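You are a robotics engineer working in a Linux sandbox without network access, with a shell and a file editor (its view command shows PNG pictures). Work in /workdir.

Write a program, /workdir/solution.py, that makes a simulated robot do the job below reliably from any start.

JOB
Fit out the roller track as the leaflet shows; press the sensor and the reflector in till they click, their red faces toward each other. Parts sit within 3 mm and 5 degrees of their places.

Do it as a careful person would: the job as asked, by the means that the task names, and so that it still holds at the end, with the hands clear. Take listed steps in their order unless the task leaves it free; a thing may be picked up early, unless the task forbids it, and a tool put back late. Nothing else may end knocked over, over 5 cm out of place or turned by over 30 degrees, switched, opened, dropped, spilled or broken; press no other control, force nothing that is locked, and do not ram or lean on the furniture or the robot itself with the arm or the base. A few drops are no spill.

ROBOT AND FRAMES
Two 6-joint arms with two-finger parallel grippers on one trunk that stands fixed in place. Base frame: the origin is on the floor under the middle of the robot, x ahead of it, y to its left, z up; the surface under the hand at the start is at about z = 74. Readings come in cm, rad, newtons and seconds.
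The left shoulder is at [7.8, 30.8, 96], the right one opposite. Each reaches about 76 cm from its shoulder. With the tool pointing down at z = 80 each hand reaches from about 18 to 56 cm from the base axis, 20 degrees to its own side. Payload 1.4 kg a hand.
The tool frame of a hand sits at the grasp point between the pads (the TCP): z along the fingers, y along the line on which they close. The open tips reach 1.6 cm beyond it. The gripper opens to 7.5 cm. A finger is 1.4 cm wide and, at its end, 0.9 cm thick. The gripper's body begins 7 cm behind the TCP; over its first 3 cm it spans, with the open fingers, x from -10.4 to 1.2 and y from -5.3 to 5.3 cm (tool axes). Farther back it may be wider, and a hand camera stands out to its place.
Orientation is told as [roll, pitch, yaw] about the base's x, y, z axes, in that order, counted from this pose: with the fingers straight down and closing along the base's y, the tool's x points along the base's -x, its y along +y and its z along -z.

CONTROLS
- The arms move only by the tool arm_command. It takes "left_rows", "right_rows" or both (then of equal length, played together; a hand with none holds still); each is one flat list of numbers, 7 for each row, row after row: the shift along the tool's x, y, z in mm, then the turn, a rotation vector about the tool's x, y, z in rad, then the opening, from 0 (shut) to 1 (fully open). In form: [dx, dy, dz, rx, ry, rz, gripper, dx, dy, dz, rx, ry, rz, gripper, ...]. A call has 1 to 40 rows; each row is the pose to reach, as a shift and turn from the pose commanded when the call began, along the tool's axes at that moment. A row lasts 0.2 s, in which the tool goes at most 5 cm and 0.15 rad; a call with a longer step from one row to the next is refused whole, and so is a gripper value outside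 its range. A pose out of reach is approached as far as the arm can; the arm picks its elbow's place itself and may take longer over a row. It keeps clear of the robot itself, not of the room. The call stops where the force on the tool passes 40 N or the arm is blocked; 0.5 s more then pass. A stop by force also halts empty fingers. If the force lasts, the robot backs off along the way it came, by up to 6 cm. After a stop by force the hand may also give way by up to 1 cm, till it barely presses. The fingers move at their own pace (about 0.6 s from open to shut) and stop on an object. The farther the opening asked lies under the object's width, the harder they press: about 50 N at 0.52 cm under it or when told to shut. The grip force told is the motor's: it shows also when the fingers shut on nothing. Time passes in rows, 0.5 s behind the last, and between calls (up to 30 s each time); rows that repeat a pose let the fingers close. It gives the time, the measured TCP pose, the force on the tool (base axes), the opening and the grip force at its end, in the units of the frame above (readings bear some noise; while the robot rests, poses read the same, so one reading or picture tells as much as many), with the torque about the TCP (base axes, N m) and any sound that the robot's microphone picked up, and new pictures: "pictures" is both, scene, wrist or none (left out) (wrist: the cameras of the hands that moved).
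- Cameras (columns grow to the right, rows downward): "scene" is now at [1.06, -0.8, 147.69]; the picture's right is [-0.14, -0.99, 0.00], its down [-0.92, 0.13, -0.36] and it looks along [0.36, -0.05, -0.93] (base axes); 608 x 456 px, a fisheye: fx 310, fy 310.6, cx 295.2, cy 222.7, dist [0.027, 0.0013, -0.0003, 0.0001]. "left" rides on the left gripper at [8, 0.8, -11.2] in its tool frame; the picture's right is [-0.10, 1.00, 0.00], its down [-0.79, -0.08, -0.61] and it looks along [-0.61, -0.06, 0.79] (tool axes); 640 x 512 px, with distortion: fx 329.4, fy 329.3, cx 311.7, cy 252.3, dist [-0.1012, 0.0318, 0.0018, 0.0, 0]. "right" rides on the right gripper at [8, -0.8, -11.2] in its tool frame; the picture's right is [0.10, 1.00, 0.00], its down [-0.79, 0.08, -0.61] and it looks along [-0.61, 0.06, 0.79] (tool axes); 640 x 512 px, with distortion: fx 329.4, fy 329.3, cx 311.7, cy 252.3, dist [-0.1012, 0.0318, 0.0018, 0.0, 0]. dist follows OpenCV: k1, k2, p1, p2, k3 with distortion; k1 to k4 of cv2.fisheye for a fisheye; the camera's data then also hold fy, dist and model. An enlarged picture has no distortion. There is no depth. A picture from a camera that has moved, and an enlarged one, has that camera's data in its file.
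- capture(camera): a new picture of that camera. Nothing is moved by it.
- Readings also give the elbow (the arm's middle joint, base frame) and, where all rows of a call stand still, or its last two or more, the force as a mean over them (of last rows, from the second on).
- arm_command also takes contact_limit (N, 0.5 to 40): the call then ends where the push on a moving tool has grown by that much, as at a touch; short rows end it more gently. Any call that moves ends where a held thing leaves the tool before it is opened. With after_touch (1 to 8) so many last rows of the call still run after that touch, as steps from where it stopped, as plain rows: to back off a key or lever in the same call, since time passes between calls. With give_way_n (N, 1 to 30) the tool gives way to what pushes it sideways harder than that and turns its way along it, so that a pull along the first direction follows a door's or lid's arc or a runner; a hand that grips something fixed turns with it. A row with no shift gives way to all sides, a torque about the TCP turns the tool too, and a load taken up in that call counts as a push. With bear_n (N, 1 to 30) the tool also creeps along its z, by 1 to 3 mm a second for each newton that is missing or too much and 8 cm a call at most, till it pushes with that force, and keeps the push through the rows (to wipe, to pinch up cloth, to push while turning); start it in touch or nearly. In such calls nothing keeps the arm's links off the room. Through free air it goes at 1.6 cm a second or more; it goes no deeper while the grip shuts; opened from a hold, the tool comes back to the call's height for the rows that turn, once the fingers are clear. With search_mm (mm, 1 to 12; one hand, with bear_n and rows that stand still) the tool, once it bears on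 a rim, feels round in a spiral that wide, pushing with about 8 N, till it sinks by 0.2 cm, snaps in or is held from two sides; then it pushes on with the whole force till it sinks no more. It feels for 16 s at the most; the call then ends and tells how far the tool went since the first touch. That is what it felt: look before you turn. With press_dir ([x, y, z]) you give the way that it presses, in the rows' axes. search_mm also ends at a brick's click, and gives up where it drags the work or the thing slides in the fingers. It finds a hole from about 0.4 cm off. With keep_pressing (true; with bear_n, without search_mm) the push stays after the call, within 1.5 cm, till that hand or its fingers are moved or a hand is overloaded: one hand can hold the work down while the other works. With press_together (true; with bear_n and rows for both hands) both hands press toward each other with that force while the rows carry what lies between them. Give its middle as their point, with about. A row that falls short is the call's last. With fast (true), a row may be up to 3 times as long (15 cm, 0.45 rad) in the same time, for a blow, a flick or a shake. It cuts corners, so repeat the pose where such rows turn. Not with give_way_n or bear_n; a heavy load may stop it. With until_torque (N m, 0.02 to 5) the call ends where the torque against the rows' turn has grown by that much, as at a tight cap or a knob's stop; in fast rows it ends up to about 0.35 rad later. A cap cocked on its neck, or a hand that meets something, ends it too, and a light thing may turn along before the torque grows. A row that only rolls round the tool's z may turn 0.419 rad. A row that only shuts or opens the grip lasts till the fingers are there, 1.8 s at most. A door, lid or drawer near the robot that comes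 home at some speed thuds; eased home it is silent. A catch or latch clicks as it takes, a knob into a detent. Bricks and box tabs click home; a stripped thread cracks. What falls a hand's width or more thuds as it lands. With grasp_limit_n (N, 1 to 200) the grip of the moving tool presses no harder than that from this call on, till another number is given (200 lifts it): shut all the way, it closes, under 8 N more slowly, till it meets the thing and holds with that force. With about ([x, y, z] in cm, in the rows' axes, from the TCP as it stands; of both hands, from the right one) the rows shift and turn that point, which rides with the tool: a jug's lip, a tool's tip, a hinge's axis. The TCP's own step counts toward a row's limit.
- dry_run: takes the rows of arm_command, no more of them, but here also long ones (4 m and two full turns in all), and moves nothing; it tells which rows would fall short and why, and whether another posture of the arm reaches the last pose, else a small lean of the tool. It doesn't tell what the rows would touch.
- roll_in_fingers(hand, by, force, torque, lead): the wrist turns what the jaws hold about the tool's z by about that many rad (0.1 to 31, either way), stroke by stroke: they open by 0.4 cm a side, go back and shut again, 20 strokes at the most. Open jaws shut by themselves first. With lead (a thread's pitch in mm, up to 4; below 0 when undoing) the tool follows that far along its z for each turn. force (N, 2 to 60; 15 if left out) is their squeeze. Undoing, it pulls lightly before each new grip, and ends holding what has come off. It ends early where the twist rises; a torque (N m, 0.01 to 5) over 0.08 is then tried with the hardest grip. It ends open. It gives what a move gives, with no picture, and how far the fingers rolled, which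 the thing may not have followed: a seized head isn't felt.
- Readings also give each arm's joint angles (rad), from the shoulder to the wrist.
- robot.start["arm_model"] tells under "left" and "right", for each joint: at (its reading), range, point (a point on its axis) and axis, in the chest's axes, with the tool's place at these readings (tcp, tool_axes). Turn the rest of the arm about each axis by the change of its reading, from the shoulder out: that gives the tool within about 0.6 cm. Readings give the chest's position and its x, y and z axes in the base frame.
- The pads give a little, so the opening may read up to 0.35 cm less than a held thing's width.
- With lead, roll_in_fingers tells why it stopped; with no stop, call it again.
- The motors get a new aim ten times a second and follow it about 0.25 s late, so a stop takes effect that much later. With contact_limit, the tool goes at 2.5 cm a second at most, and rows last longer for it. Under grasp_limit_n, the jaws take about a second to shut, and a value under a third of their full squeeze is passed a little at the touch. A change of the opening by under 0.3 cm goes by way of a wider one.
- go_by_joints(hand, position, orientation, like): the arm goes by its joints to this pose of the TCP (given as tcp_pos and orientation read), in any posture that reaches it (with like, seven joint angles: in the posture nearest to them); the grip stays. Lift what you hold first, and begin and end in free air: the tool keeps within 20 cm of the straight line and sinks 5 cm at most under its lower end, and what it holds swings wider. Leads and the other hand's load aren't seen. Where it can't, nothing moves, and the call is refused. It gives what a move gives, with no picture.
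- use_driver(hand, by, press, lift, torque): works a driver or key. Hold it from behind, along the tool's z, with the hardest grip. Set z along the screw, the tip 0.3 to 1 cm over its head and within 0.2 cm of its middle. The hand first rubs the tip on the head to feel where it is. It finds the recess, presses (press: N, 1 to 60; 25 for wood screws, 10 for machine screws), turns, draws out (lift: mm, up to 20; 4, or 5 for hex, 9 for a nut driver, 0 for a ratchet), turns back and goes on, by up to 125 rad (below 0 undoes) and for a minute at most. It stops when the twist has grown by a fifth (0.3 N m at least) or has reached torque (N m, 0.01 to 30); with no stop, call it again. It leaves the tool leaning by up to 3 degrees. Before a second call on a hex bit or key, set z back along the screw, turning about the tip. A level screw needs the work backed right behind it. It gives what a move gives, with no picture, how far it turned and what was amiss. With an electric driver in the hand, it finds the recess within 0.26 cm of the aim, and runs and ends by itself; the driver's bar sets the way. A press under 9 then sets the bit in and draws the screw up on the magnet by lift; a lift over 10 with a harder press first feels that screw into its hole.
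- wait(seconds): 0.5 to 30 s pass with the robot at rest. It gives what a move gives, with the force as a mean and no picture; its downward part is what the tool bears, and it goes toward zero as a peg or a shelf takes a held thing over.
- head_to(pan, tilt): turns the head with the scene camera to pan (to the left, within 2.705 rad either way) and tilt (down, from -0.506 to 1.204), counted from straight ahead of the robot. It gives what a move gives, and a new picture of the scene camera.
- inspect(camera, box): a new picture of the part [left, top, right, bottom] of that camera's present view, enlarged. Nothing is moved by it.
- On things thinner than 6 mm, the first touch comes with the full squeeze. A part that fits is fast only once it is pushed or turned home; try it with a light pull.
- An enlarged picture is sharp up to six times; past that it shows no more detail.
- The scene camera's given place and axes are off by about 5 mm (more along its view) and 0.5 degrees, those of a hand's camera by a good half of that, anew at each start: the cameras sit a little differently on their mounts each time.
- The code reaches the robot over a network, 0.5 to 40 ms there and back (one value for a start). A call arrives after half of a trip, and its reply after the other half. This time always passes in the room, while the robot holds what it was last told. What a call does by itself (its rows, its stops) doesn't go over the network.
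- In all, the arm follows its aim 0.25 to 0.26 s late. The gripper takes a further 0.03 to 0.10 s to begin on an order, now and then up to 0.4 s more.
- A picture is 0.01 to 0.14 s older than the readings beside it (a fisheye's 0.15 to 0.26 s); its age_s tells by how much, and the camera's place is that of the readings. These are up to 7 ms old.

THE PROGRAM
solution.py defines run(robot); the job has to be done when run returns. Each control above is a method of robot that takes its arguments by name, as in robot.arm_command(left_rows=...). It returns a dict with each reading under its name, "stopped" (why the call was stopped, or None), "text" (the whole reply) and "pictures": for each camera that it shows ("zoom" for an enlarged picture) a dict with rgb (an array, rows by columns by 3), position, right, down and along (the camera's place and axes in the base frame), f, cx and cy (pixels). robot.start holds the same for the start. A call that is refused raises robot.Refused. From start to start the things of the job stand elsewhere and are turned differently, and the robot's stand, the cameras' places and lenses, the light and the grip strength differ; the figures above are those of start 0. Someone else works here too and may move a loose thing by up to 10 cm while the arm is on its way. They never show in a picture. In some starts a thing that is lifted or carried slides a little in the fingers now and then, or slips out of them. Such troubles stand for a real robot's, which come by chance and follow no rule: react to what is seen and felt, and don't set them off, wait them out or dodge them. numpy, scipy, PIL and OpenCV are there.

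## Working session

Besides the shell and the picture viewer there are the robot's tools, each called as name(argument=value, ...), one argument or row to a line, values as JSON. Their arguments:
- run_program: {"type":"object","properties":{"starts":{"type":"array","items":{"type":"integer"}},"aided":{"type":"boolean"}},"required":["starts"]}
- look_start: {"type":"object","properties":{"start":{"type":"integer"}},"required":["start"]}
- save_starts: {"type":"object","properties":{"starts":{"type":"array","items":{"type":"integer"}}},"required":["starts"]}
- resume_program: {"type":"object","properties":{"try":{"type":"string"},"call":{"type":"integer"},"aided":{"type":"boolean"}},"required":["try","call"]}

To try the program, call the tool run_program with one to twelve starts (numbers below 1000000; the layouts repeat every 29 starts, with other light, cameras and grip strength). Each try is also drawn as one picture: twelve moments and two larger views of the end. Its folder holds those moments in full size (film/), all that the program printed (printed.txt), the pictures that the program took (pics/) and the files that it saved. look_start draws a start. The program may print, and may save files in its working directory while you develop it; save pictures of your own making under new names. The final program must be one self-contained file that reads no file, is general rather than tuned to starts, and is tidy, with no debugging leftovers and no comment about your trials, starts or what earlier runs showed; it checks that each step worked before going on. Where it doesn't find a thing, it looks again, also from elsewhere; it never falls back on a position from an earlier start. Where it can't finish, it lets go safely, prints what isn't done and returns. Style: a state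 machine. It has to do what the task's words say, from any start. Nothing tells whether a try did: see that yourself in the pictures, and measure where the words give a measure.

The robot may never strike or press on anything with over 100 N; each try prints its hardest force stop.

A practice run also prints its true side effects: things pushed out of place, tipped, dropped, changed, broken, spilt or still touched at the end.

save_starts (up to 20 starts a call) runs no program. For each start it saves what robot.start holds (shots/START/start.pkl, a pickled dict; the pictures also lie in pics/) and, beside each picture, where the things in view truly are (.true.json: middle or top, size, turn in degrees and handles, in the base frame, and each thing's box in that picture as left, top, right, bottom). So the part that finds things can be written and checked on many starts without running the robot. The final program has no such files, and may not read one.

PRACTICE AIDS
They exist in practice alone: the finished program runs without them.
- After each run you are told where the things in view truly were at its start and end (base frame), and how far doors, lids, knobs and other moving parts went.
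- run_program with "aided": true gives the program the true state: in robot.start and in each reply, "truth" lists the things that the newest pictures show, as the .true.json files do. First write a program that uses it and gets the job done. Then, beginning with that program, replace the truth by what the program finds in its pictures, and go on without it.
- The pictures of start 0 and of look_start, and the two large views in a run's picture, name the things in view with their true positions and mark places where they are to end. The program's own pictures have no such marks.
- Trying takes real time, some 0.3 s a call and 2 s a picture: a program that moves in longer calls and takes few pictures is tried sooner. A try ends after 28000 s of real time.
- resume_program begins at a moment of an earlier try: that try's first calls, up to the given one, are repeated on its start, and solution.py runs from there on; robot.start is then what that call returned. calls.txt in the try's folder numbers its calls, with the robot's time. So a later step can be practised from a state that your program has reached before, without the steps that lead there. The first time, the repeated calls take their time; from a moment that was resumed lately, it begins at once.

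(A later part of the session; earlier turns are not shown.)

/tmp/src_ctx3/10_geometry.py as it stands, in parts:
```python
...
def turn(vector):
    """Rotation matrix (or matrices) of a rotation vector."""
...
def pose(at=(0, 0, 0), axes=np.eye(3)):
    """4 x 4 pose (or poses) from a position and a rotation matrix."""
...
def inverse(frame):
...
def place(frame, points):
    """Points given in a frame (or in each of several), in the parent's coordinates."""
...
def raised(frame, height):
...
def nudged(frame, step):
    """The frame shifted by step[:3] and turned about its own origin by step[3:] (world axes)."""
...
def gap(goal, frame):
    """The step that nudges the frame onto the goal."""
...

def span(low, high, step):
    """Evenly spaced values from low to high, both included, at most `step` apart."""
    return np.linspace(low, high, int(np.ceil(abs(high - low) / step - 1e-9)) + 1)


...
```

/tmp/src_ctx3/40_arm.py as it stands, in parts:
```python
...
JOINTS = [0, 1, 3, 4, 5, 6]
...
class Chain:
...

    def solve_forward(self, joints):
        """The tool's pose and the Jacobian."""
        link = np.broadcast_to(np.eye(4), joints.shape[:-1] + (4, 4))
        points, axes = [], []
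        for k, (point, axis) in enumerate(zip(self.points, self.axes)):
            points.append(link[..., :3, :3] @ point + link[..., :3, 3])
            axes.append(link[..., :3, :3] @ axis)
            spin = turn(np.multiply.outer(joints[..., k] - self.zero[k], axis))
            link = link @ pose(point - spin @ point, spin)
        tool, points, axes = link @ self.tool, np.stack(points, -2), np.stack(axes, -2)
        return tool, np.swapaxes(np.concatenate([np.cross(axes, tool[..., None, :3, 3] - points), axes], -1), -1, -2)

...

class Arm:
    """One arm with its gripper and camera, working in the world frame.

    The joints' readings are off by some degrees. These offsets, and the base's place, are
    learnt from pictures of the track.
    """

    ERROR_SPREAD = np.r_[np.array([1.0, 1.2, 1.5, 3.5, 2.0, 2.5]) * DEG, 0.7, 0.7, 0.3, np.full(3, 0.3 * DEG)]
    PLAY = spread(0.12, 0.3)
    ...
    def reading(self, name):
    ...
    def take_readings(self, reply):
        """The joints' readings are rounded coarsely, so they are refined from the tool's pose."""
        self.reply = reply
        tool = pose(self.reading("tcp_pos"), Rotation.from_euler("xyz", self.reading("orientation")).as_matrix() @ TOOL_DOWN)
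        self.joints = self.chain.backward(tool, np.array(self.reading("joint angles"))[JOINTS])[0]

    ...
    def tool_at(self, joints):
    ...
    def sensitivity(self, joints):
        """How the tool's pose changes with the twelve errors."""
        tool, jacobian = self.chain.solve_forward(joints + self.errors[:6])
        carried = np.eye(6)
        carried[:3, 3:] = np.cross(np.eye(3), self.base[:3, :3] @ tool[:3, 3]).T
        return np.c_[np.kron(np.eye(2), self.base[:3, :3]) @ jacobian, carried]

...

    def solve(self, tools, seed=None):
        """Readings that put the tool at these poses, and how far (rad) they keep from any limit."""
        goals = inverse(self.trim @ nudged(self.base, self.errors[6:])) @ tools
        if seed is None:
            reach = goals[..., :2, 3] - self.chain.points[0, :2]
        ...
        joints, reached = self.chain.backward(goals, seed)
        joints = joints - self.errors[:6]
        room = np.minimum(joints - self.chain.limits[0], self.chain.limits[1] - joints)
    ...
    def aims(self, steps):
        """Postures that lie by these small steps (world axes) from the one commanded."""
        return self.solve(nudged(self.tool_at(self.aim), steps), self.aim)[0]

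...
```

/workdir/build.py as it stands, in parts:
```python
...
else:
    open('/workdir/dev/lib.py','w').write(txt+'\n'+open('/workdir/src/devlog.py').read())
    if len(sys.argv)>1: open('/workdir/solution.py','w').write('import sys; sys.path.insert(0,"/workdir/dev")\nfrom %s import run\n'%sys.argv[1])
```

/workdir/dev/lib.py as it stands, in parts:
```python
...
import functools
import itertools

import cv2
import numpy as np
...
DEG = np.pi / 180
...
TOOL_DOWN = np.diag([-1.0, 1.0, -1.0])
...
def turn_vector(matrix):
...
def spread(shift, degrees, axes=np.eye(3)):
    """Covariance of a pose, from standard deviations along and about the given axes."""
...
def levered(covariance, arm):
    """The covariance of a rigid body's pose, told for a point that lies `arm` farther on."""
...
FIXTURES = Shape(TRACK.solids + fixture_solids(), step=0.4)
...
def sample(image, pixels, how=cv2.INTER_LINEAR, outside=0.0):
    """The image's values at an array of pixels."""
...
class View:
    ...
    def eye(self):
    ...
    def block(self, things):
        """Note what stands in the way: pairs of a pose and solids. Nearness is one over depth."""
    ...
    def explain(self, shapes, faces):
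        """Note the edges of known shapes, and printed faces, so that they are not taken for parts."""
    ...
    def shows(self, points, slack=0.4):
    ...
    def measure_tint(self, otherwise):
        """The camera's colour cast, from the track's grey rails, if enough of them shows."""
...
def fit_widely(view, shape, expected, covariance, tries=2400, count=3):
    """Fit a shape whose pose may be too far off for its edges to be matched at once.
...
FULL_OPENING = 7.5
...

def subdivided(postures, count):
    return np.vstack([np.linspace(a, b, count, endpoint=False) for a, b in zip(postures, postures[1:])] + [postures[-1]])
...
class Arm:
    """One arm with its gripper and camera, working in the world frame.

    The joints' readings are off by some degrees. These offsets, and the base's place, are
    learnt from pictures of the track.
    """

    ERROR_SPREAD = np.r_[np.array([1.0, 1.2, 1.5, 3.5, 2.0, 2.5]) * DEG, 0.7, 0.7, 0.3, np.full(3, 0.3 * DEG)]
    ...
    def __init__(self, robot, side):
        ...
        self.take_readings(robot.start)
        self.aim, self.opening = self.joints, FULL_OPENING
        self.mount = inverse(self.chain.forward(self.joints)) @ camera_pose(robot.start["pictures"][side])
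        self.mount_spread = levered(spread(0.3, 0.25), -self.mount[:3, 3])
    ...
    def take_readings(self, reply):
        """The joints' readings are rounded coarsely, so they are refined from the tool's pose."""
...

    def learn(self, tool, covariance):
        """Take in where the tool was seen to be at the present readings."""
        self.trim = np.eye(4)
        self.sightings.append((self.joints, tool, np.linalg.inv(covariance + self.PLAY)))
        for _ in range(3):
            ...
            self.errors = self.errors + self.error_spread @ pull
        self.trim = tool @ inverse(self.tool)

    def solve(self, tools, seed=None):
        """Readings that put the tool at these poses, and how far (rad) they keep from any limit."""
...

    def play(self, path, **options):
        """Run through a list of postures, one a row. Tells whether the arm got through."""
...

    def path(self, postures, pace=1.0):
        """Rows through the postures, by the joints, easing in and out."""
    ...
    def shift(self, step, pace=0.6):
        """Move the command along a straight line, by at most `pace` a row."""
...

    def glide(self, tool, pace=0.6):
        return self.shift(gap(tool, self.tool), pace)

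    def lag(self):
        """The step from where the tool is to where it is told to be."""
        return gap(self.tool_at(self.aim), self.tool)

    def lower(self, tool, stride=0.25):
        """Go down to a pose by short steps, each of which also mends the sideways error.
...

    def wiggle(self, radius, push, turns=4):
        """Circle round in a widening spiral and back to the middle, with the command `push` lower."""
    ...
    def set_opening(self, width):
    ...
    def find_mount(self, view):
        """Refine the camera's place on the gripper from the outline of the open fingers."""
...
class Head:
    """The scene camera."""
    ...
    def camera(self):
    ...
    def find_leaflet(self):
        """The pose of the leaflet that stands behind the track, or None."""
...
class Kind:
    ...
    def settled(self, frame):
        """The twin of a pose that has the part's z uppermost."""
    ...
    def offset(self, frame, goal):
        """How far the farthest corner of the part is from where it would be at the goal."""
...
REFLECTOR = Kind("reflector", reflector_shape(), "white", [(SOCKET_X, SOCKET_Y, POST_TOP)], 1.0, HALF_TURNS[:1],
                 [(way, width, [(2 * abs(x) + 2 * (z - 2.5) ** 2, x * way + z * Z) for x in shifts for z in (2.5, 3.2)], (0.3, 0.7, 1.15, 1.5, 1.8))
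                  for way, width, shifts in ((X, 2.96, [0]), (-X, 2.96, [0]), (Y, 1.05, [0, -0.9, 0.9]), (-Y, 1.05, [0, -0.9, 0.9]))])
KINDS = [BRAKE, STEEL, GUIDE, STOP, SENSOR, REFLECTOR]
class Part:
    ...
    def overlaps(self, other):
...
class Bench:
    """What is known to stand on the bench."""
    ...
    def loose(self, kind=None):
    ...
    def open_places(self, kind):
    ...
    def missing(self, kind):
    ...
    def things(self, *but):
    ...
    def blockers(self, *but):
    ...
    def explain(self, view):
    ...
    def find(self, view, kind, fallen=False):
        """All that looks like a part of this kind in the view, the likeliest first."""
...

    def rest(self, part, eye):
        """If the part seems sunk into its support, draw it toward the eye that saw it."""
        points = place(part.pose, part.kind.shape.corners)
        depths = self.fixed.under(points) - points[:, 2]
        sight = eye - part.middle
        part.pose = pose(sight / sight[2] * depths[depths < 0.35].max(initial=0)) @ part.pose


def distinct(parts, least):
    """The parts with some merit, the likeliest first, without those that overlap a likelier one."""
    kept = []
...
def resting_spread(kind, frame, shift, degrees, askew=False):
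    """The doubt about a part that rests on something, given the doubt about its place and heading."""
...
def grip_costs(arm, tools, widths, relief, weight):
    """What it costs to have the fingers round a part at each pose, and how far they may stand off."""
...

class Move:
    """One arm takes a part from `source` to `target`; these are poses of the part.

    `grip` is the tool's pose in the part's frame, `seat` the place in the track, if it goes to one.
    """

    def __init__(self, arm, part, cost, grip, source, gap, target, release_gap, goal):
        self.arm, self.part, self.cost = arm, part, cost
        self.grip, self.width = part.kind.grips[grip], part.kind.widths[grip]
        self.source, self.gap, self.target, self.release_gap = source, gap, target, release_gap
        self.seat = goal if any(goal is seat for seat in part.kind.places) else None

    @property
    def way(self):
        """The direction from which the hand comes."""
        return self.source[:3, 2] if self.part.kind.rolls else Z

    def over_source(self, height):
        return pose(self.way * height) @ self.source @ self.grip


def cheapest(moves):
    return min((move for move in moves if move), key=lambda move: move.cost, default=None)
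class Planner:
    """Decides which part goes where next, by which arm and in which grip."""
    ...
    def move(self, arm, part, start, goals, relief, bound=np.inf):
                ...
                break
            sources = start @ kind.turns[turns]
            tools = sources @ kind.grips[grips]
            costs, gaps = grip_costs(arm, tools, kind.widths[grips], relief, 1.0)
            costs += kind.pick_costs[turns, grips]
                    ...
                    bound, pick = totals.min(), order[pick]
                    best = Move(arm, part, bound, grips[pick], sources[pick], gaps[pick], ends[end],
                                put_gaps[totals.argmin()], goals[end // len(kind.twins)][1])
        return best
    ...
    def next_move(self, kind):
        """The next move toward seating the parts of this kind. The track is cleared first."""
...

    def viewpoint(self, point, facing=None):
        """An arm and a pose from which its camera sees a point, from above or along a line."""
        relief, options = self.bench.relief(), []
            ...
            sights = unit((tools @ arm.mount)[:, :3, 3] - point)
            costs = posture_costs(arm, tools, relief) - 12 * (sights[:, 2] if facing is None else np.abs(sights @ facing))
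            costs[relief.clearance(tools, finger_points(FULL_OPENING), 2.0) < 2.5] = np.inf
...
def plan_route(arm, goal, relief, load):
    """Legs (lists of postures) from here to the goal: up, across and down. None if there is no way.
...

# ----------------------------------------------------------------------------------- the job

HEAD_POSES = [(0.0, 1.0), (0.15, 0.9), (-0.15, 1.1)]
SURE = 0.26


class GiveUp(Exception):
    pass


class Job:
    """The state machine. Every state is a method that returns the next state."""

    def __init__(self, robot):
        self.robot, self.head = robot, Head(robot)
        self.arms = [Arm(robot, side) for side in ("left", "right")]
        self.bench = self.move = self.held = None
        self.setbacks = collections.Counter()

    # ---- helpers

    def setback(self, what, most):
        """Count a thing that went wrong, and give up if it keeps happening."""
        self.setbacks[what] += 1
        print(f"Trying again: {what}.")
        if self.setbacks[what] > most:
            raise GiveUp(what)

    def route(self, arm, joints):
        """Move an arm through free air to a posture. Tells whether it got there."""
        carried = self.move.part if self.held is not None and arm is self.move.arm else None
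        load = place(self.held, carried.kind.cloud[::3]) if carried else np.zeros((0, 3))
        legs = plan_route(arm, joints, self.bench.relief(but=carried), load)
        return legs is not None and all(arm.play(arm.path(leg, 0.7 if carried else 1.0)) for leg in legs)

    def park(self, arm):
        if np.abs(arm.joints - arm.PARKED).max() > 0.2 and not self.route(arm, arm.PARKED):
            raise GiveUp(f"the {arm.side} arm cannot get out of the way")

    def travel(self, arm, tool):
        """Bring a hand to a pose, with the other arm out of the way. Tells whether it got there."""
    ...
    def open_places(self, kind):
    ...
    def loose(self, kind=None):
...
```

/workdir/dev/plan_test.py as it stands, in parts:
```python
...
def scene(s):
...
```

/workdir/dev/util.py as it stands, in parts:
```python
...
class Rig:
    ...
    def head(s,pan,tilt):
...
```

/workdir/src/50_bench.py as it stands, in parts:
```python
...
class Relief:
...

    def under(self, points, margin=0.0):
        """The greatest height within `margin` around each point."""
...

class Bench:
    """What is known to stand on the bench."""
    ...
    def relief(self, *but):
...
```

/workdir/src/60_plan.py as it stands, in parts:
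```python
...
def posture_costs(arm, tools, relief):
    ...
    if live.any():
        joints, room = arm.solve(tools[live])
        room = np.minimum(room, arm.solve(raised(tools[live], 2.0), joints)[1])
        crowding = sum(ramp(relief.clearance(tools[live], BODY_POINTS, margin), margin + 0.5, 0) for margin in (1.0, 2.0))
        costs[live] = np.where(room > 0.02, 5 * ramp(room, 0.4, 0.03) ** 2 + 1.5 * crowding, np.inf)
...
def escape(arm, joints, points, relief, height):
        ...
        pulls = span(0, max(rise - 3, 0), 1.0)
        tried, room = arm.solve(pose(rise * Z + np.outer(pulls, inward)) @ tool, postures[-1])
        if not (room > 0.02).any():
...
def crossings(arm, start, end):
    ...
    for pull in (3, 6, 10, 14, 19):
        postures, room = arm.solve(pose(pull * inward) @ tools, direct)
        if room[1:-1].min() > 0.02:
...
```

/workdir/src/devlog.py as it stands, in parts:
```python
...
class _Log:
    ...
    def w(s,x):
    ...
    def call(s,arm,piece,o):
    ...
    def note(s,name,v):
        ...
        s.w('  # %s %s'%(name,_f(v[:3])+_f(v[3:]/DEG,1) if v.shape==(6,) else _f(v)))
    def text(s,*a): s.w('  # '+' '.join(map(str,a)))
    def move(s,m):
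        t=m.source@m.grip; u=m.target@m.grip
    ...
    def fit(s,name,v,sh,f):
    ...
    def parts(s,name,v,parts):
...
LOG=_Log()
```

```bash
cd /workdir && python - <<'E'
p='src/40_arm.py'; s=open(p).read()
a=s.index('    def solve_forward(self, joints):'); b=s.index('class Arm:')
s=s[:a]+'''    def links(self, joints):
        """How each link lies, compared with the posture in which the model is given."""
        spins = turn(((joints - self.zero)[..., None] * self.axes).reshape(-1, 3)).reshape(joints.shape + (3, 3))
        steps = pose(self.points - (spins @ self.points[..., None])[..., 0], spins)
        return list(itertools.accumulate(np.moveaxis(steps, -3, 0), np.matmul))

    def forward(self, joints):
        return self.links(joints)[-1] @ self.tool

    def jacobian(self, joints):
        links = np.array(self.links(joints))
        axes = (links[:, :3, :3] @ self.axes[..., None])[..., 0]
        levers = (links[-1] @ self.tool)[:3, 3] - place(links, self.points[:, None])[:, 0]
        return np.c_[np.cross(axes, levers), axes].T

    def backward(self, goals):
        """Joint angles for the goals, and for each whether it is reached."""
        joints, _ = self.estimate(goals)
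        return self.estimate(goals @ inverse(self.forward(joints)) @ goals)

    def estimate(self, goals):
        """The closed solution: the arm lies in an upright plane, whose points are complex numbers here."""
        hub, normal, pitch_axis, roll_axis = self.points[0], self.axes[1], self.axes[4], self.axes[5]
        outward = np.cross(normal, Z)
        wrist = self.points[5] + roll_axis * (roll_axis @ (self.points[4] - self.points[5]))
        motion = goals @ inverse(self.tool)
        reach = place(motion, wrist[None])[..., 0, :] - hub
        swing = angle_about(Z, wrist - hub, reach)
        back = turn(-np.multiply.outer(swing, Z))
        hand, plane = back @ motion[..., :3, :3], outward + 1j * Z
        tilt = angle_about(normal, np.cross(normal, roll_axis), np.cross(normal, hand @ roll_axis))
        shoulder, elbow, joint = (self.points[1:4] - hub) @ plane
        line = (back @ reach[..., None])[..., 0] @ plane - np.exp(-1j * tilt) * ((wrist - hub) @ plane - joint) - shoulder
        upper, fore = elbow - shoulder, joint - elbow
        cosine = (np.abs(line) ** 2 - abs(upper) ** 2 - abs(fore) ** 2) / (2 * abs(upper * fore))
        bend = np.arccos(np.clip(cosine, -1, 1)) - np.angle(upper / fore)
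        lift = np.angle((upper + fore * np.exp(-1j * bend)) / line)
        hand = turn(-np.multiply.outer(tilt, normal)) @ hand
        lean = angle_about(pitch_axis, roll_axis, hand @ roll_axis)
        roll = angle_about(roll_axis, pitch_axis, turn(-np.multiply.outer(lean, pitch_axis)) @ hand @ pitch_axis)
        joints = self.zero + np.stack([swing * np.sign(self.axes[0, 2]), lift, bend, tilt - lift - bend, lean, roll], -1)
        return (joints + np.pi) % (2 * np.pi) - np.pi, np.abs(cosine) < 1


'''+s[b:]
s=s.replace("self.joints = self.chain.backward(tool, np.array(self.reading(\"joint angles\"))[JOINTS])[0]","self.joints = self.chain.backward(tool)[0]")
s=s.replace('''"""The joints' readings are rounded coarsely, so they are refined from the tool's pose."""''','''"""The joints' readings are rounded coarsely, so the angles are taken from the tool's pose."""''')
s=s.replace("tool, jacobian = self.chain.solve_forward(joints + self.errors[:6])","tool, jacobian = self.chain.forward(joints + self.errors[:6]), self.chain.jacobian(joints + self.errors[:6])")
a=s.index('    def solve(self, tools'); b=s.index('        joints = joints - self.errors[:6]')
s=s[:a]+'''    def solve(self, tools):
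        """Readings that put the tool at these poses, and how far (rad) they keep from any limit."""
        joints, reached = self.chain.backward(inverse(self.trim @ nudged(self.base, self.errors[6:])) @ tools)
'''+s[b:]
s=s.replace("self.solve(nudged(self.tool_at(self.aim), steps), self.aim)[0]","self.solve(nudged(self.tool_at(self.aim), steps))[0]")
open(p,'w').write(s)
p='src/10_geometry.py'; s=open(p).read()
s=s.replace('''def span(low''','''def angle_about(axis, start, end):
    """The turn about the axis that takes one direction to another."""
    return np.arctan2(np.cross(start, end) @ axis, end @ start - (start @ axis) * (end @ axis))


def span(low''')
open(p,'w').write(s)
p='src/60_plan.py'; s=open(p).read()
s=s.replace("""        joints, room = arm.solve(tools[live])
        room = np.minimum(room, arm.solve(raised(tools[live], 2.0), joints)[1])
""","""        room = np.minimum(arm.solve(tools[live])[1], arm.solve(raised(tools[live], 2.0))[1])
""")
s=s.replace("@ tool, postures[-1])","@ tool)").replace("@ tools, direct)","@ tools)")
open(p,'w').write(s)
p='src/50_bench.py'; s=open(p).read()
a=s.index('    def under(self, points'); b=s.index('class Bench:')
s=s[:a]+'''    def widened(self, margin):
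        """The greatest height within about `margin` around each cell."""
        if margin not in self.grown:
            cells = round(margin / self.CELL)
            square = round(0.4 * cells)
            heights = cv2.dilate(self.heights, np.ones((2 * square + 1,) * 2, np.uint8))
            self.grown[margin] = cv2.dilate(heights, cv2.getStructuringElement(cv2.MORPH_CROSS, (3, 3)), iterations=cells - square)
        return self.grown[margin]

    def under(self, points, margin=0.0):
        return sample(self.widened(margin), ((points[..., :2] - self.ORIGIN) / self.CELL)[..., ::-1], cv2.INTER_NEAREST)

    def clearance(self, frames, points, margin):
        """For each frame, the least height of its points over the relief."""
        if not frames.size:
            return np.zeros(0)
        rows = (pose(np.r_[-self.ORIGIN, 0]) @ frames.reshape(-1, 4, 4) / self.CELL).astype(np.float32)
        x, y, z = (rows[:, k].copy() @ np.c_[points, np.ones(len(points))].T.astype(np.float32) for k in range(3))
        return (z * self.CELL - cv2.remap(self.widened(margin), y, x, cv2.INTER_NEAREST)).min(1).reshape(frames.shape[:-2])


'''+s[b:]
open(p,'w').write(s)
E
python build.py; cat > dev/t.py <<'E'
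from plan_test import *
for s in (1,5):
  B,arms=scene(s)
  for a in arms:
    rng=np.random.default_rng(0); lo,hi=a.chain.limits
    q=np.c_[rng.uniform(-1.8,1.5,2000),rng.uniform(-.3,1.5,2000),rng.uniform(.42,2.4,2000),rng.uniform(-1.4,1.5,2000),rng.uniform(.5,2.6,2000),rng.uniform(-2,2,2000)]
    T=a.chain.forward(q); t0=time.time(); q2,ok=a.chain.backward(T); dt=time.time()-t0
    g=gap(a.chain.forward(q2),T); good=np.abs(q2-q).max(1)<.01
    print(a.side,dt,ok.mean(),good.mean(),np.abs(g[good]).max(0)*1000, np.abs(a.joints-np.array(a.reading('joint angles'))[JOINTS]).max())
    J=a.chain.jacobian(q[0]); Jn=np.array([gap(a.chain.forward(q[0]+1e-5*e),T[0])/1e-5 for e in np.eye(6)]).T; print(np.abs(J-Jn).max())
E
python dev/t.py;  timeout 400 python -m cProfile -s tottime dev/plan_test.py 9 2>&1 | head -22 | cut -c1-170
```

```text
left 0.01178121566772461 1.0 0.994 [0.01 0.   0.   0.   0.   0.  ] 0.001845757279962612
0.00021947259827914678
right 0.011827945709228516 1.0 0.994 [0.02 0.02 0.02 0.   0.   0.  ] 0.002159690222665947
0.00021946886117163444
left 0.012473821640014648 1.0 0.994 [0.01 0.01 0.   0.   0.   0.  ] 0.001552900247267175
0.00021948511405955884
right 0.012094259262084961 1.0 0.994 [0.01 0.01 0.01 0.   0.   0.  ] 0.0023939660467038326
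0.00021951798824915159
9 10s
 sensor right from [2.7 -15.1 3.5] to [2.6 -21.6 1.0] ASIDE cost 12.3 tilt 29/29 spin 0 pad [0.0 0.1] depth 2.37 gap 0.50/1.30
 steel roller left from [22.7 24.1 1.1] to [0.0 13.3 4.5] cost 12.1 tilt 19/15 spin -13 pad [-1.6 0.0] depth 1.55 gap 0.80/0.50
         3892388 function calls (3875314 primitive calls) in 14.342 seconds

   Ordered by: internal time

   ncalls  tottime  percall  cumtime  percall filename:lineno(function)
      336    1.692    0.005    1.692    0.005 {dilate}
    86638    1.252    0.000    1.252    0.000 {method 'reduce' of 'numpy.ufunc' objects}
     4963    1.216    0.000    1.216    0.000 {remap}
    19412    0.947    0.000    1.479    0.000 lib.py:1105(<genexpr>)
     5069    0.899    0.000    5.750    0.001 lib.py:1100(clearance)
    63585    0.823    0.000    1.747    0.000 lib.py:113(holds)
    41433    0.657    0.000    0.892    0.000 _index_tricks_impl.py:344(__getitem__)
       36    0.602    0.017    0.943    0.026 lib.py:1073(__init__)
     1864    0.540    0.000    1.931    0.001 lib.py:688(estimate)
    13122    0.293    0.000    0.924    0.000 numeric.py:1556(cross)
    14037    0.287    0.000    0.287    0.000 lib.py:24(turn)
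    10644    0.240    0.000    0.282    0.000 lib.py:45(place)
    81349    0.233    0.000    0.356    0.000 numeric.py:1420(normalize_axis_tuple)
      587    0.223    0.000    8.870    0.015 lib.py:1214(grip_costs)
```

```bash
cd /workdir && export OMP_NUM_THREADS=1 OPENBLAS_NUM_THREADS=1; timeout 560 python dev/plan_test.py 0 1 2 3 4 5 6 7 > dev/a.txt 2>&1 & timeout 560 python dev/plan_test.py 8 10 11 12 13 14 > dev/b.txt 2>&1; wait; cat dev/a.txt dev/b.txt
```

```text
0 20s
 steel roller left from [1.6 7.1 1.9] to [-4.2 36.1 1.7] ASIDE cost 15.2 tilt 10/7 spin 6 pad [2.5 0.0] depth 1.25 gap 0.50/1.30
1 25s
 steel roller left from [0.4 -1.5 2.0] to [-4.2 29.1 1.7] ASIDE cost 12.2 tilt 20/22 spin 0 pad [-0.8 0.0] depth 1.10 gap 0.50/1.30
 reflector right from [-1.0 -14.7 3.7] to [-2.3 -20.6 1.0] ASIDE cost 5.8 tilt 8/7 spin 0 pad [0.0 -0.1] depth 0.90 gap 1.30/1.30
 steel roller left from [25.0 36.3 1.1] to [0.0 9.3 4.5] cost 7.4 tilt 44/45 spin 0 pad [0.0 0.0] depth 1.40 gap 1.30/0.50
2 42s
 steel roller left from [1.1 9.6 2.0] to [-5.2 31.1 1.7] ASIDE cost 14.1 tilt 11/7 spin 6 pad [0.0 0.0] depth 1.10 gap 0.25/1.30
 brake roller right from [0.0 5.3 4.5] to [0.0 -6.7 4.5] cost 17.5 tilt 22/22 spin 0 pad [0.0 0.0] depth 0.80 gap 1.30/1.30
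 brake roller left from [17.0 29.5 1.1] to [0.0 5.3 4.5] cost 14.9 tilt 29/22 spin 19 pad [0.0 0.0] depth 1.75 gap 0.25/1.30
  FAIL steel roller [8.18 4.08 1.93]
3 28s
 steel roller left from [0.2 4.1 2.0] to [16.3 47.0 1.1] ASIDE cost 9.6 tilt 23/22 spin 0 pad [0.0 0.0] depth 1.25 gap 0.80/1.30
 brake roller left from [13.8 17.2 1.1] to [0.0 -6.7 4.5] cost 13.4 tilt 15/7 spin -13 pad [-2.5 0.0] depth 1.55 gap 0.25/1.30
4 16s
 steel roller left from [-5.9 17.8 1.8] to [-7.1 47.0 1.1] ASIDE cost 9.4 tilt 7/0 spin -6 pad [2.5 0.0] depth 0.80 gap 1.30/1.30
5 27s
 steel roller left from [1.6 19.1 1.5] to [23.1 30.1 1.1] ASIDE cost 7.6 tilt 8/15 spin -6 pad [0.0 0.0] depth 1.10 gap 0.80/1.30
 steel roller left from [-1.1 6.2 2.0] to [20.2 47.0 1.1] ASIDE cost 12.1 tilt 24/22 spin 0 pad [-1.6 0.0] depth 1.25 gap 0.50/1.30
 sensor left from [2.0 -9.3 3.5] to [8.5 28.1 1.6] ASIDE cost 8.0 tilt 22/22 spin 0 pad [0.3 0.0] depth 2.02 gap 1.30/1.30
6 4s
 steel roller left from [-6.7 49.7 1.1] to [0.0 13.3 4.5] cost 8.9 tilt 14/0 spin 13 pad [0.8 0.0] depth 1.55 gap 1.30/0.50
7 18s
 steel roller right from [0.0 -2.7 4.5] to [0.0 -10.7 4.5] cost 41.5 tilt 7/7 spin 0 pad [0.0 0.0] depth 0.95 gap 0.50/0.50
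 steel roller right from [0.0 1.3 4.5] to [0.0 -2.7 4.5] cost 36.5 tilt 7/7 spin 0 pad [0.0 0.0] depth 0.95 gap 0.50/0.50
 steel roller left from [25.4 28.4 1.1] to [0.0 1.3 4.5] cost 32.1 tilt 26/0 spin 25 pad [-2.5 0.0] depth 1.55 gap 0.12/0.50
 sensor left from [-10.2 -12.0 2.7] to [-7.4 -10.7 6.2] cost 9.2 tilt 15/15 spin 0 pad [0.0 -0.9] depth 2.10 gap 1.30/1.30
8 20s
 brake roller left from [-1.6 -0.6 1.9] to [0.0 5.3 4.5] cost 9.8 tilt 30/29 spin -6 pad [-0.8 0.0] depth 1.40 gap 0.25/1.30
10 36s
 brake roller left from [10.5 4.3 1.1] to [0.0 -6.7 4.5] cost 19.8 tilt 30/29 spin 0 pad [-1.6 0.0] depth 1.75 gap 0.12/1.30
 steel roller left from [18.4 44.1 1.1] to [0.0 13.3 4.5] cost 9.8 tilt 14/0 spin -13 pad [-0.8 0.0] depth 1.40 gap 0.80/0.50
 steel roller right from [0.0 -2.7 4.5] to [0.0 -10.7 4.5] cost 19.6 tilt 7/7 spin 0 pad [0.0 0.0] depth 0.95 gap 0.50/0.50
 steel roller left from [22.4 31.4 1.2] to [0.0 -2.7 4.5] cost 15.3 tilt 25/15 spin 19 pad [0.0 0.0] depth 1.75 gap 0.50/0.50
11 29s
 steel roller left from [-2.2 2.7 2.1] to [8.5 36.1 1.7] ASIDE cost 16.1 tilt 26/22 spin -6 pad [-3.3 0.0] depth 1.40 gap 0.50/1.30
 steel roller left from [21.7 24.8 1.2] to [0.0 -10.7 4.5] cost 15.6 tilt 32/29 spin -13 pad [-1.6 0.0] depth 1.55 gap 0.25/0.50
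12 7s
 sensor right from [21.1 -38.5 2.7] to [8.5 -30.6 1.0] ASIDE cost 5.8 tilt 31/30 spin 0 pad [-0.2 0.0] depth 1.01 gap 1.30/1.30
13 12s
 steel roller left from [-0.0 11.9 2.1] to [4.6 47.0 1.1] ASIDE cost 11.0 tilt 20/22 spin 0 pad [0.0 0.0] depth 1.40 gap 0.50/1.30
14 8s
 steel roller left from [1.7 15.2 1.9] to [21.1 43.0 1.1] ASIDE cost 10.0 tilt 7/7 spin 0 pad [2.5 0.0] depth 0.80 gap 1.30/1.30
```

```bash
cd /workdir && python - <<'E'
p='src/40_arm.py'; s=open(p).read()
s=s.replace('''def subdivided(postures''','''class Dropped(Exception):
    """The part has left the fingers."""


def subdivided(postures''')
s=s.replace('''        self.aim, self.opening = self.joints, FULL_OPENING
''','''        self.aim, self.opening, self.heard = self.joints, FULL_OPENING, ""
        self.held = None
''')
s=s.replace('''    The joints' readings are off by some degrees. These offsets, and the base's place, are
    learnt from pictures of the track.
''','''    The joints' readings are off by some degrees. These offsets, and the base's place, are
    learnt from pictures of the track. `aim` is the posture commanded, `held` the pose of the
    gripped part in the tool frame.
''')
a=s.index('    def learn(self'); b=s.index('        self.sightings.append')
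s=s[:a]+'''    def learn(self, tool, covariance):
        """Take in where the tool was seen to be at the present readings."""
        self.trim = np.eye(4)
'''+s[b:]
s=s.replace('''        self.trim = tool @ inverse(self.tool)

''','''
    def anchor(self, tool):
        """Make the present readings stand for this pose."""
        self.trim = tool @ inverse(self.tool) @ self.trim

''')
a=s.index('    def play(self, path'); b=s.index('    def path(self')
s=s[:a]+'''    def play(self, path):
        """Run through a list of postures, one a row. Tells whether the arm got through."""
        for first in range(0, len(path), 40):
            piece = np.asarray(path[first:first + 40])
            steps = inverse(self.chain.forward(self.aim)) @ self.chain.forward(piece)
            rows = np.c_[10 * steps[:, :3, 3], turn_vector(steps[:, :3, :3]), np.full(len(piece), self.opening / FULL_OPENING)]
            self.take_readings(self.robot.arm_command(**{f"{self.side}_rows": rows.ravel().tolist()}))
            LOG.call(self, piece, {})  # DEV
            self.heard += " ".join(re.findall("heard:.*", self.reply["text"]))
            halted = bool(self.reply["stopped"]) or "out of reach" in self.reply["text"]
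            self.aim = self.joints if halted else piece[-1]
            if self.held is not None and self.reading("width") < 0.25:
                raise Dropped
            if halted:
                return False
        return True

'''+s[b:]
a=s.index('    def lower(self'); b=s.index('    def wiggle(self')
s=s[:a]+'''    def lower(self, tool, stride=0.25, way=Z):
        """Go down to a pose by short steps, each of which also mends the sideways error.

        The joints stick and slip, so this is more exact than corrections at rest.
        Tells whether the tool got there or is held up.
        """
        for _ in range(30):
            miss = gap(tool, self.tool)
            ahead = -miss[:3] @ way
            if ahead < 0.12:
                return True
            step = 0.6 * miss
            step[:3] += way * (0.6 * ahead - min(ahead, stride))
            if self.lag()[:3] @ way < -0.75 or not self.shift(step, stride / 5):
                break
        return False

'''+s[b:]
s=s.replace('''    def glide(self, tool, pace=0.6):
        return self.shift(gap(tool, self.tool), pace)
''','''    def glide(self, tool, pace=0.6):
        return self.shift(gap(tool, self.tool), pace)

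    def rise(self, height, pace=0.4):
        return self.shift(np.r_[height * Z, 0, 0, 0], pace)
''')
open(p,'w').write(s)
p='src/10_geometry.py'; s=open(p).read()
s=s.replace("import itertools\n","import itertools\nimport re\n")
open(p,'w').write(s)
p='src/50_bench.py'; s=open(p).read()
a=s.index('    def rest(self'); b=s.index('def distinct(')
s=s[:a]+'''    def rest(self, part, eye):
        """If the part seems a little in or over its support, move it along the line of sight."""
        points = place(part.pose, np.vstack([part.kind.shape.corners, part.kind.shape.points]))
        depths = self.fixed.under(points) - points[:, 2]
        depth, sight = depths[depths < 0.35].max(initial=-1), eye - part.middle
        if depth > -0.25:
            part.pose = pose(sight / sight[2] * depth) @ part.pose


'''+s[b:]
open(p,'w').write(s)
p='src/60_plan.py'; s=open(p).read()
a=s.index('class Move:'); b=s.index('def cheapest(')
s=s[:a]+'''class Move:
    """One arm takes a part from `source` to `target`; these are poses of the part.

    `grip` is the tool's pose in the part's frame, `seat` the place in the track, if it goes to one.
    """

    def __init__(self, arm, part, cost, pick, gap, target, release_gap, goal):
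        self.arm, self.part, self.cost, kind = arm, part, cost, part.kind
        self.turn, self.grip, self.width = kind.turns[pick[0]], kind.grips[pick[1]], kind.widths[pick[1]]
        self.source, self.gap, self.target, self.release_gap = part.pose @ self.turn, gap, target, release_gap
        self.seat = goal if any(goal is seat for seat in kind.places) else None

    @property
    def way(self):
        """The side from which the hand comes."""
        return self.source[:3, 2] if self.part.kind.rolls else Z

    def over_source(self, height):
        return pose(self.way * height) @ self.source @ self.grip


'''+s[b:]
s=s.replace('''            sources = start @ kind.turns[turns]
            tools = sources @ kind.grips[grips]
''','''            tools = start @ kind.turns[turns] @ kind.grips[grips]
''')
s=s.replace('''                    best = Move(arm, part, bound, grips[pick], sources[pick], gaps[pick], ends[end],
                                put_gaps[totals.argmin()], goals[end // len(kind.twins)][1])''','''                    best = Move(arm, part, bound, batch[pick], gaps[pick], ends[end], put_gaps[totals.argmin()], goals[end // len(kind.twins)][1])''')
s=s.replace("- 12 * (sights[:, 2] if facing is None else np.abs(sights @ facing))","- 12 * sights[:, 2] - 12 * np.abs(sights @ facing)")
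s=s.replace("def viewpoint(self, point, facing=None):","def viewpoint(self, point, facing=np.zeros(3)):")
s=s.replace("from above or along a line.","from above and, if given, along a line.")
open(p,'w').write(s)
open('src/70_job.py','w').write('''
# ----------------------------------------------------------------------------------- the job

HEAD_POSES = [(0.0, 1.0), (0.15, 0.9), (-0.15, 1.1)]
LOOKOUTS = [(8.5, 9), (8.5, -8), (10, -43), (-2.5, 8), (-2.5, -8), (-7, -28), (18, -28), (-7, 30), (18, 32), (5, 46), (-11, 0)]
SURE = 0.29


class GiveUp(Exception):
    """The job cannot be finished."""


class Job:
    """The state machine. Every state is a method that returns the next state."""

    def __init__(self, robot):
        self.robot, self.head = robot, Head(robot)
        self.arms = [Arm(robot, side) for side in ("left", "right")]
        self.bench = self.planner = self.move = None
        self.hints, self.ghosts, self.fallen = [], [], set()
        self.setbacks = collections.Counter()

    def setback(self, what, most):
        """Count a thing that went wrong, and give up if it keeps happening."""
        self.setbacks[what] += 1
        if self.setbacks[what] > most:
            raise GiveUp(what)
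        print(f"Setback: {what}.")
        LOG.text("SETBACK", what)  # DEV

    def allow(self, what, most):
        """Tells whether a precaution may be taken once more."""
        self.setbacks[what] += 1
        LOG.text("PRECAUTION", what)  # DEV
        return self.setbacks[what] <= most

    # ---- moving

    def carried(self, arm):
        return [] if arm.held is None else [self.move.part]

    def route(self, arm, joints):
        """Move an arm through free air to a posture. Tells whether it got there."""
        carried = self.carried(arm)
        load = place(arm.held, carried[0].kind.cloud[::3]) if carried else np.zeros((0, 3))
        legs = plan_route(arm, joints, self.bench.relief(*carried), load)
        return legs is not None and all(arm.play(arm.path(leg, 0.7 if carried else 1.0)) for leg in legs)

    def park(self, arm):
        """Fold an arm away. Tells whether it is out of the way."""
        return np.abs(arm.joints - arm.PARKED).max() < 0.2 or self.route(arm, arm.PARKED) or self.route(arm, arm.PARKED)

    def travel(self, arm, tool):
        """Bring a hand to a pose, with the other arm out of the way. Tells whether it got there."""
        if not all(self.park(other) for other in self.arms if other is not arm):
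            raise GiveUp("an arm cannot get out of the other's way")
        arm.trim = np.eye(4)
        joints, room = arm.solve(tool)
        return room > 0 and self.route(arm, joints)

    def tool_for(self, frame):
        """The tool's pose that brings the held part to a pose. A roller need not be spun for it."""
        arm = self.move.arm
        if self.move.part.kind.rolls:
            here = arm.tool @ arm.held
            frame = pose(frame[:3, 3], Rotation.align_vectors([frame[:3, 0]], [here[:3, 0]])[0].as_matrix() @ here[:3, :3])
        return frame @ inverse(arm.held)

    # ---- seeing

    def look(self, arm, touching=False):
        """A view from the hand. The arm finds its own place from the fixtures that show in it."""
        view, carried = arm.look(), self.carried(arm)
        if not arm.sightings:
            arm.find_mount(view)
        view.block([arm.hand()] + [(arm.tool @ arm.held, part.kind.shape.solids) for part in carried] + self.bench.things(*carried))
        doubt = levered(1.5 * arm.doubt(), -arm.tool[:3, 3])
        found = fit_widely(view, FIXTURES, np.eye(4), doubt, *((4000, 5) if len(arm.sightings) < 4 else (600, 2)))
        LOG.fit("locate", view, FIXTURES, found)  # DEV
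        view.anchored = found.edges > 0.42 and found.share > 0.04
        if view.anchored:
            tool = inverse(found.pose) @ arm.tool
            if not touching:
                arm.learn(tool, levered(found.covariance, tool[:3, 3]))
            arm.anchor(tool)
            view.camera = arm.tool @ arm.mount
        return view

    def look_at(self, point, *facing):
        """The arm that has gone to look at a point and its view, or twice None."""
        arm, tool = self.planner.viewpoint(point, *facing)
        if arm:
            arm.opening = FULL_OPENING
        return (arm, self.look(arm)) if arm and self.travel(arm, tool) else (None, None)

    def measure(self, arm, view, part, tries=2400):
        """Fit a part where it is believed to lie."""
        view.block([arm.hand()] + self.bench.blockers(part))
        doubt = resting_spread(part.kind, part.pose, 0.4, 4, askew=part.in_track or part.kind in self.fallen)
        if not view.anchored:
            doubt = doubt + levered(arm.doubt(), part.pose[:3, 3] - arm.tool[:3, 3])
        found = fit_widely(view, part.kind.shape, part.pose, doubt, tries)
        LOG.fit("part " + part.kind.name, view, part.kind.shape, found)  # DEV
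        return found

    def measure_held(self, touching=False):
        """See how the part sits in the hand, and the hand over the track. Tells whether both showed."""
        arm, kind = self.move.arm, self.move.part.kind
        view = self.look(arm, touching).block([arm.hand()])
        expected = arm.tool @ arm.held
        for scale in (1, 2.5):
            doubt = spread(np.array([0.3, 0.06, 0.25]) * scale, np.array([1, 4, 1]) * scale, arm.tool[:3, :3])
            found = fit_widely(view, kind.shape, expected, levered(doubt, expected[:3, 3] - arm.tool[:3, 3]))
            LOG.fit("held " + kind.name, view, kind.shape, found)  # DEV
            if found.merit > SURE:
                arm.held = inverse(arm.tool) @ found.pose
                return view.anchored or self.move.seat is None
        return False

    def take_in(self, view):
        """Add the missing parts that a view shows. What only may be one is noted for a closer look."""
        for thorough in (False, True):
            self.bench.explain(view)
            kinds = [kind for kind in KINDS if self.bench.missing(kind) and not (thorough and kind in self.fallen)]
            found = [part for kind in kinds for part in self.bench.find(view, kind, thorough or kind in self.fallen)]
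            for part in found:
                part.merit *= 0.7 ** sum(ghost.kind is part.kind and part.kind.offset(part.pose, ghost.pose) < 0.8 for ghost in self.ghosts)
            for part in distinct(found, 0.16):
                if self.bench.missing(part.kind) and not any(part.overlaps(other) for other in self.bench.parts):
                    if part.merit > SURE * (1.25 if thorough else 1):
                        self.bench.parts.append(part)
                    else:
                        self.hints.append(part.middle)
        LOG.parts("survey", view, self.bench.parts)  # DEV

    def lose(self, part, what, most):
        """Forget a part that is not where it should be, and go to find it."""
        self.bench.parts.remove(part)
        self.hints = [part.middle]
        self.fallen.add(part.kind)
        self.setback(f"the {part.kind.name} {what}", most)
        return self.survey

    # ---- states: getting to know the bench

    def find_track(self):
        for arm in self.arms:
            arm.play(arm.path([arm.aim, arm.PARKED]))
        for pan, tilt in HEAD_POSES:
            self.head.base = np.eye(4)
            track = self.head.find_track(self.head.point(pan, tilt))
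            leaflet = None if track is None else self.head.find_leaflet()
            if leaflet is not None:
                self.bench = Bench(leaflet)
                self.planner = Planner(self.bench, self.arms)
                for arm in self.arms:
                    arm.base = inverse(track)
                return self.survey
        raise GiveUp("the track and its leaflet were not found")

    def survey(self):
        """Find the loose parts with the head's camera."""
        for arm in self.arms:
            self.park(arm)
        self.hints += [part.middle for part in self.bench.loose()]
        self.bench.parts[:] = [part for part in self.bench.parts if part.seat is not None]
        self.head.point(*HEAD_POSES[0])
        self.take_in(self.head.overview().block(self.bench.blockers()))
        return self.calibrate

    def calibrate(self):
        for arm in self.arms:
            toward = np.clip(arm.shoulder[1], -20, 20) / 20
            for x, y, z, yaw, pitch in ((-2, 12, 18, 0, 8), (-1, -6, 15, 45, 20), (0, 22, 15, -50, 0), (-3, 4, 14, -70, 12), (-4, 0, 20, 0, 15)):
                if len(arm.sightings) < 4:
                    at = np.array([x, y * toward, z])
                    heading = np.arctan2(*(at - arm.shoulder)[1::-1])
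                    axes = turn(Z * heading) @ turn(-Y * pitch * DEG) @ turn(Z * yaw * toward * DEG) @ TOOL_DOWN
                    if self.travel(arm, pose(at, axes)):
                        view = self.look(arm)
                        arm.tint = view.measure_tint(arm.tint) if view.anchored and not yaw else arm.tint
            if len(arm.sightings) < 2:
                raise GiveUp(f"the {arm.side} hand's camera does not find the track")
        return self.look_around

    def look_around(self):
        """Look with the hands' cameras for the parts that the head did not see."""
        lookouts, seen = [np.array([x, y, 1.5]) for x, y in LOOKOUTS], []
        while any(map(self.bench.missing, KINDS)) and lookouts and len(seen) < 18:
            point = self.hints.pop(0) if self.hints else lookouts.pop(0)
            if not any(np.linalg.norm(point - other) < 2.5 for other in seen + [part.middle for part in self.bench.loose()]):
                seen.append(point)
                arm, view = self.look_at(point)
                if arm:
                    self.take_in(view.block([arm.hand()] + self.bench.blockers()))
        self.hints = []
        return self.choose

    def tell_face(self):
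        """Find out which side of the reflector is the red one."""
        part = self.bench.loose(REFLECTOR)[0]
        self.setback("the reflector's red face has not been seen", 3)
        arm, view = self.look_at(part.middle, part.pose[:3, 0])
        if arm:
            found = self.measure(arm, view, part)
            if found.merit < SURE / 2:
                return self.lose(part, "is not where it was seen", 4)
            part.pose = part.kind.settled(found.pose)
            part.tell_face(view)
        return self.choose

    # ---- states: moving one part

    def choose(self):
        kind = next((kind for kind in KINDS if self.bench.open_places(kind)), None)
        kind = next((kind for kind in KINDS if self.bench.open_places(kind) and kind not in LOG.skip), None)  # DEV
        if kind is None:
            return self.verify
        if not self.bench.loose(kind):
            self.setback(f"a {kind.name} is missing", 1)
            return self.survey
        self.move = self.planner.next_move(kind)
        if self.move is None:
            self.setback(f"no {kind.name} can be gripped", 1)
            return self.survey
        if not self.move.part.face_known:
            return self.tell_face
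        if not self.allow("moves", 45):
            raise GiveUp("too many moves were needed")
        LOG.move(self.move)  # DEV
        return self.approach

    def approach(self):
        """Hover over the part and see whether it and its neighbours lie as they did."""
        move, arm, part = self.move, self.move.arm, self.move.part
        arm.opening = move.width + 2 * move.gap
        if not any(self.travel(arm, move.over_source(height)) for height in (7, 5, 3.5)):
            self.planner.failed.append(move.over_source(0))
            self.setback(f"the hand does not get to the {part.kind.name}", 5)
            return self.choose
        view = self.look(arm)
        if not self.aim_at_part(view):
            return self.lose(part, "is not where it was seen", 6)
        for other in self.bench.loose():
            if other is not part and np.linalg.norm(other.middle - part.middle) < 12 + other.kind.radius:
                found = self.measure(arm, view, other, 600)
                if found.merit > 1.3 * SURE and found.share > 0.7 and view.anchored:
                    other.pose = other.kind.settled(found.pose)
                elif found.merit < 0.1 and found.share > 0.8 and self.allow("survey for a neighbour", 3):
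                    return self.survey
        tools = (part.pose @ move.turn @ move.grip)[None]
        cost, room = grip_costs(arm, tools, np.array([move.width]), self.bench.relief(part), 1.0)
        if (np.isinf(cost[0]) or room[0] < min(move.gap, 0.5)) and self.allow(("new grip", part), 1):
            return self.choose
        move.gap = room[0] or move.gap
        return self.grasp

    def aim_at_part(self, view):
        """Set the move's source by a view from close by. Tells whether the part is there."""
        move, part = self.move, self.move.part
        found = self.measure(move.arm, view, part)
        if found.merit < SURE:
            self.ghosts.append(part)
            return False
        move.source = part.kind.settled(found.pose) @ move.turn
        if view.anchored:
            part.pose = part.kind.settled(found.pose)
            self.bench.rest(part, view.eye)
        return True

    def grasp(self):
        move, arm, part = self.move, self.move.arm, self.move.part
        arm.opening = move.width + 2 * move.gap
        arm.glide(move.over_source(3.0), 0.8)
        if not self.aim_at_part(self.look(arm)):
            return self.lose(part, "is not where it was seen", 6)
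        tool = move.over_source(0)
        arm.lower(move.over_source(1.2), 0.6, move.way)
        arm.lower(tool, 0.3, move.way)
        LOG.note("at grip", gap(tool, arm.tool))  # DEV
        if gap(tool, arm.tool)[2] > -0.3:
            arm.set_opening(0)
            if abs(arm.reading("width") + 0.12 - move.width) < 0.35:
                arm.held, part.seat = inverse(arm.tool) @ move.source, None
                return self.carry
            arm.set_opening(move.width + 2 * move.gap)
        arm.shift(np.r_[4.5 * move.way, 0, 0, 0])
        self.planner.failed.append(tool)
        self.setback(f"the grip on the {part.kind.name} missed", 6)
        return self.choose

    def carry(self):
        move, arm = self.move, self.move.arm
        entry = move.part.kind.entry if move.seat is not None else 0.5
        arm.glide(raised(arm.tool, 2.5), 0.4)
        if not any(self.travel(arm, raised(move.target @ inverse(arm.held), entry + height)) for height in (2.0, 1.2)):
            raise GiveUp(f"there is no way to carry the {move.part.kind.name}")
        return self.align

    def align(self):
        """Bring the part to just above where it goes in."""
        move, arm = self.move, self.move.arm
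        entry = move.part.kind.entry if move.seat is not None else 0.0
        for height, stride in ((0.9, 0.45), (0.1, 0.2)):
            if not self.measure_held():
                self.setback(f"the {move.part.kind.name} is hard to see in the hand", 8)
            over = self.tool_for(raised(move.target, entry + height))
            LOG.note("align", gap(over, arm.tool))  # DEV
            if gap(over, arm.tool)[2] > -2 * stride:
                arm.glide(raised(over, 2.5 * stride), 0.3)
            arm.lower(over, stride)
        LOG.note("at entry", gap(over, arm.tool))  # DEV
        return self.insert if move.seat is not None else self.set_down

    def set_down(self):
        self.move.arm.lower(raised(self.tool_for(self.move.target), -0.25), 0.2)
        return self.release

    def insert(self):
        move, arm, kind = self.move, self.move.arm, self.move.part.kind
        tool, arm.heard = self.tool_for(move.target), ""
        for radius in (0.15, 0.3, None):
            arm.lower(tool, 0.3)
            LOG.note("inserted", gap(tool, arm.tool))  # DEV
            if radius and gap(tool, arm.tool)[2] < -0.3 and "snap" not in arm.heard:
                arm.wiggle(radius, 0.2)
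        if "snap" in arm.heard:
            return self.release
        arm.lower(raised(tool, -0.25), 0.3)
        seen = self.measure_held(touching=True)
        LOG.note("seen", gap(move.target, arm.tool @ arm.held))  # DEV
        if kind.offset(arm.tool @ arm.held, move.seat) < 0.6 * kind.entry or (not seen and gap(tool, arm.tool)[2] > -0.3):
            return self.press if kind.clicks else self.release
        return self.back_out

    def press(self):
        """Push harder step by step, till the part clicks."""
        arm = self.move.arm
        for stage in range(7):
            if "snap" in arm.heard:
                return self.release
            if stage == 4:
                arm.wiggle(0.15, 0.0, turns=2)
            arm.rise(-0.6, 0.15)
        pressed = arm.tool
        arm.rise(-arm.lag()[2] + 1.4, 0.3)
        LOG.note("pulled", gap(arm.tool, pressed))  # DEV
        fast = "snap" in arm.heard or gap(arm.tool, pressed)[2] < 0.7
        return self.release if fast else self.back_out

    def back_out(self):
        move, arm = self.move, self.move.arm
        self.setback(f"the {move.part.kind.name} did not go in", 12)
        height = move.part.kind.entry + 1.8 + gap(move.target, arm.tool @ arm.held)[2]
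        arm.shift(np.r_[-arm.lag()[:2] * 0.7, height - arm.lag()[2], 0, 0, 0], 0.4)
        return self.align

    def release(self):
        move, arm, part = self.move, self.move.arm, self.move.part
        arm.shift(-0.8 * arm.lag(), 0.3)
        part.pose, arm.held = part.kind.settled(move.target), None
        arm.set_opening(move.width + 2 * move.release_gap)
        arm.glide(raised(arm.tool, 5.5), 0.45)
        return self.check

    def check(self):
        """See whether the part has stayed where it was put."""
        move, arm, part = self.move, self.move.arm, self.move.part
        view = self.look(arm)
        found = self.measure(arm, view, part)
        if found.merit < SURE:
            arm, view = self.look_at(part.middle)
            found = self.measure(arm, view, part) if arm else found
        fast = part.kind.clicks and move.seat is not None
        if found.merit < SURE and not fast:
            return self.lose(part, "is not where it was put", 4)
        LOG.note("placed", gap(part.pose, part.kind.settled(found.pose)))  # DEV
        if move.seat is not None and (fast or part.kind.offset(found.pose, move.seat) < 0.5):
            part.pose, part.seat = move.seat, move.seat
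            return self.choose
        if view.anchored:
            part.pose = part.kind.settled(found.pose)
        if move.seat is not None:
            self.setback(f"the {part.kind.name} does not sit right", 6)
        return self.choose

    def recover(self):
        arm, part = self.move.arm, self.move.part
        part.pose, arm.held = pose(-Z * (arm.tool[2, 3] - 3)) @ arm.tool @ arm.held, None
        return self.lose(part, "slipped out of the fingers", 4)

    # ---- states: ending

    def verify(self):
        """With the hands clear, see that everything still sits in its place."""
        for arm in self.arms:
            self.park(arm)
        self.head.point(*HEAD_POSES[0])
        overview = self.head.overview()
        for part in [part for part in self.bench.parts if part.seat is not None and not part.kind.clicks]:
            found = fit(overview.block(self.bench.blockers(part)), part.kind.shape, part.pose, spread(0.15, 1.5), (4, 3, 2, 2))
            LOG.fit("verify " + part.kind.name, overview, part.kind.shape, found)  # DEV
            if found.merit < 0.2 or part.kind.offset(found.pose, part.seat) > 0.5:
                arm, view = self.look_at(part.middle)
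                if arm and self.measure(arm, view, part).merit < 0.1:
                    return self.lose(part, "has left its place", 2)
        return self.finish

    def give_up(self):
        """Put a held part back where it was taken from."""
        for arm in self.arms:
            if arm.held is not None:
                tool, arm.trim = self.move.source @ inverse(arm.held), np.eye(4)
                if not self.travel(arm, raised(tool, 2.0)):
                    tool = raised(arm.tool, -arm.tool[2, 3])
                arm.lower(tool, 0.6)
                arm.held = None
                arm.set_opening(self.move.width + 2 * self.move.gap)
                arm.rise(5.0)
        return self.finish

    def finish(self):
        if self.bench:
            for arm in self.arms:
                self.park(arm)
        counts = [(len(self.bench.open_places(kind) if self.bench else kind.places), kind.name) for kind in KINDS]
        undone = ", ".join(f"{count} x {name}" for count, name in counts if count)
        print(f"Not fitted: {undone}." if undone else "The roller track is fitted out.")

    def work(self, state):
        while state:
            LOG.state(self, state)  # DEV
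            try:
                state = state()
            except Dropped:
                self.move.arm.held, state = (None, self.finish) if state == self.give_up else (self.move.arm.held, self.recover)
            except (GiveUp, self.robot.Refused) as reason:
                print(f"Giving up: {reason}.")
                LOG.text("GIVE UP", reason)  # DEV
                state = None if state == self.finish else self.finish if state == self.give_up else self.give_up


def run(robot):
    job = Job(robot)
    job.work(job.find_track)
''')
p='src/devlog.py'; s=open(p).read()
s=s.replace("    def text(s,*a): s.w('  # '+' '.join(map(str,a)))","    def text(s,*a):\n        if a[-1]!='moves': s.w('  # '+' '.join(map(str,a)))")
open(p,'w').write(s)
E
echo '{}' > dev/cfg.json; python build.py go; python -m pyflakes dev/lib.py 2>/dev/null | head; timeout 200 python dev/plan_test.py 6
```

```text
6 3s
 steel roller left from [-6.7 49.6 1.3] to [0.0 13.3 4.5] cost 7.9 tilt 15/7 spin 13 pad [0.0 0.0] depth 1.55 gap 1.30/0.50
```

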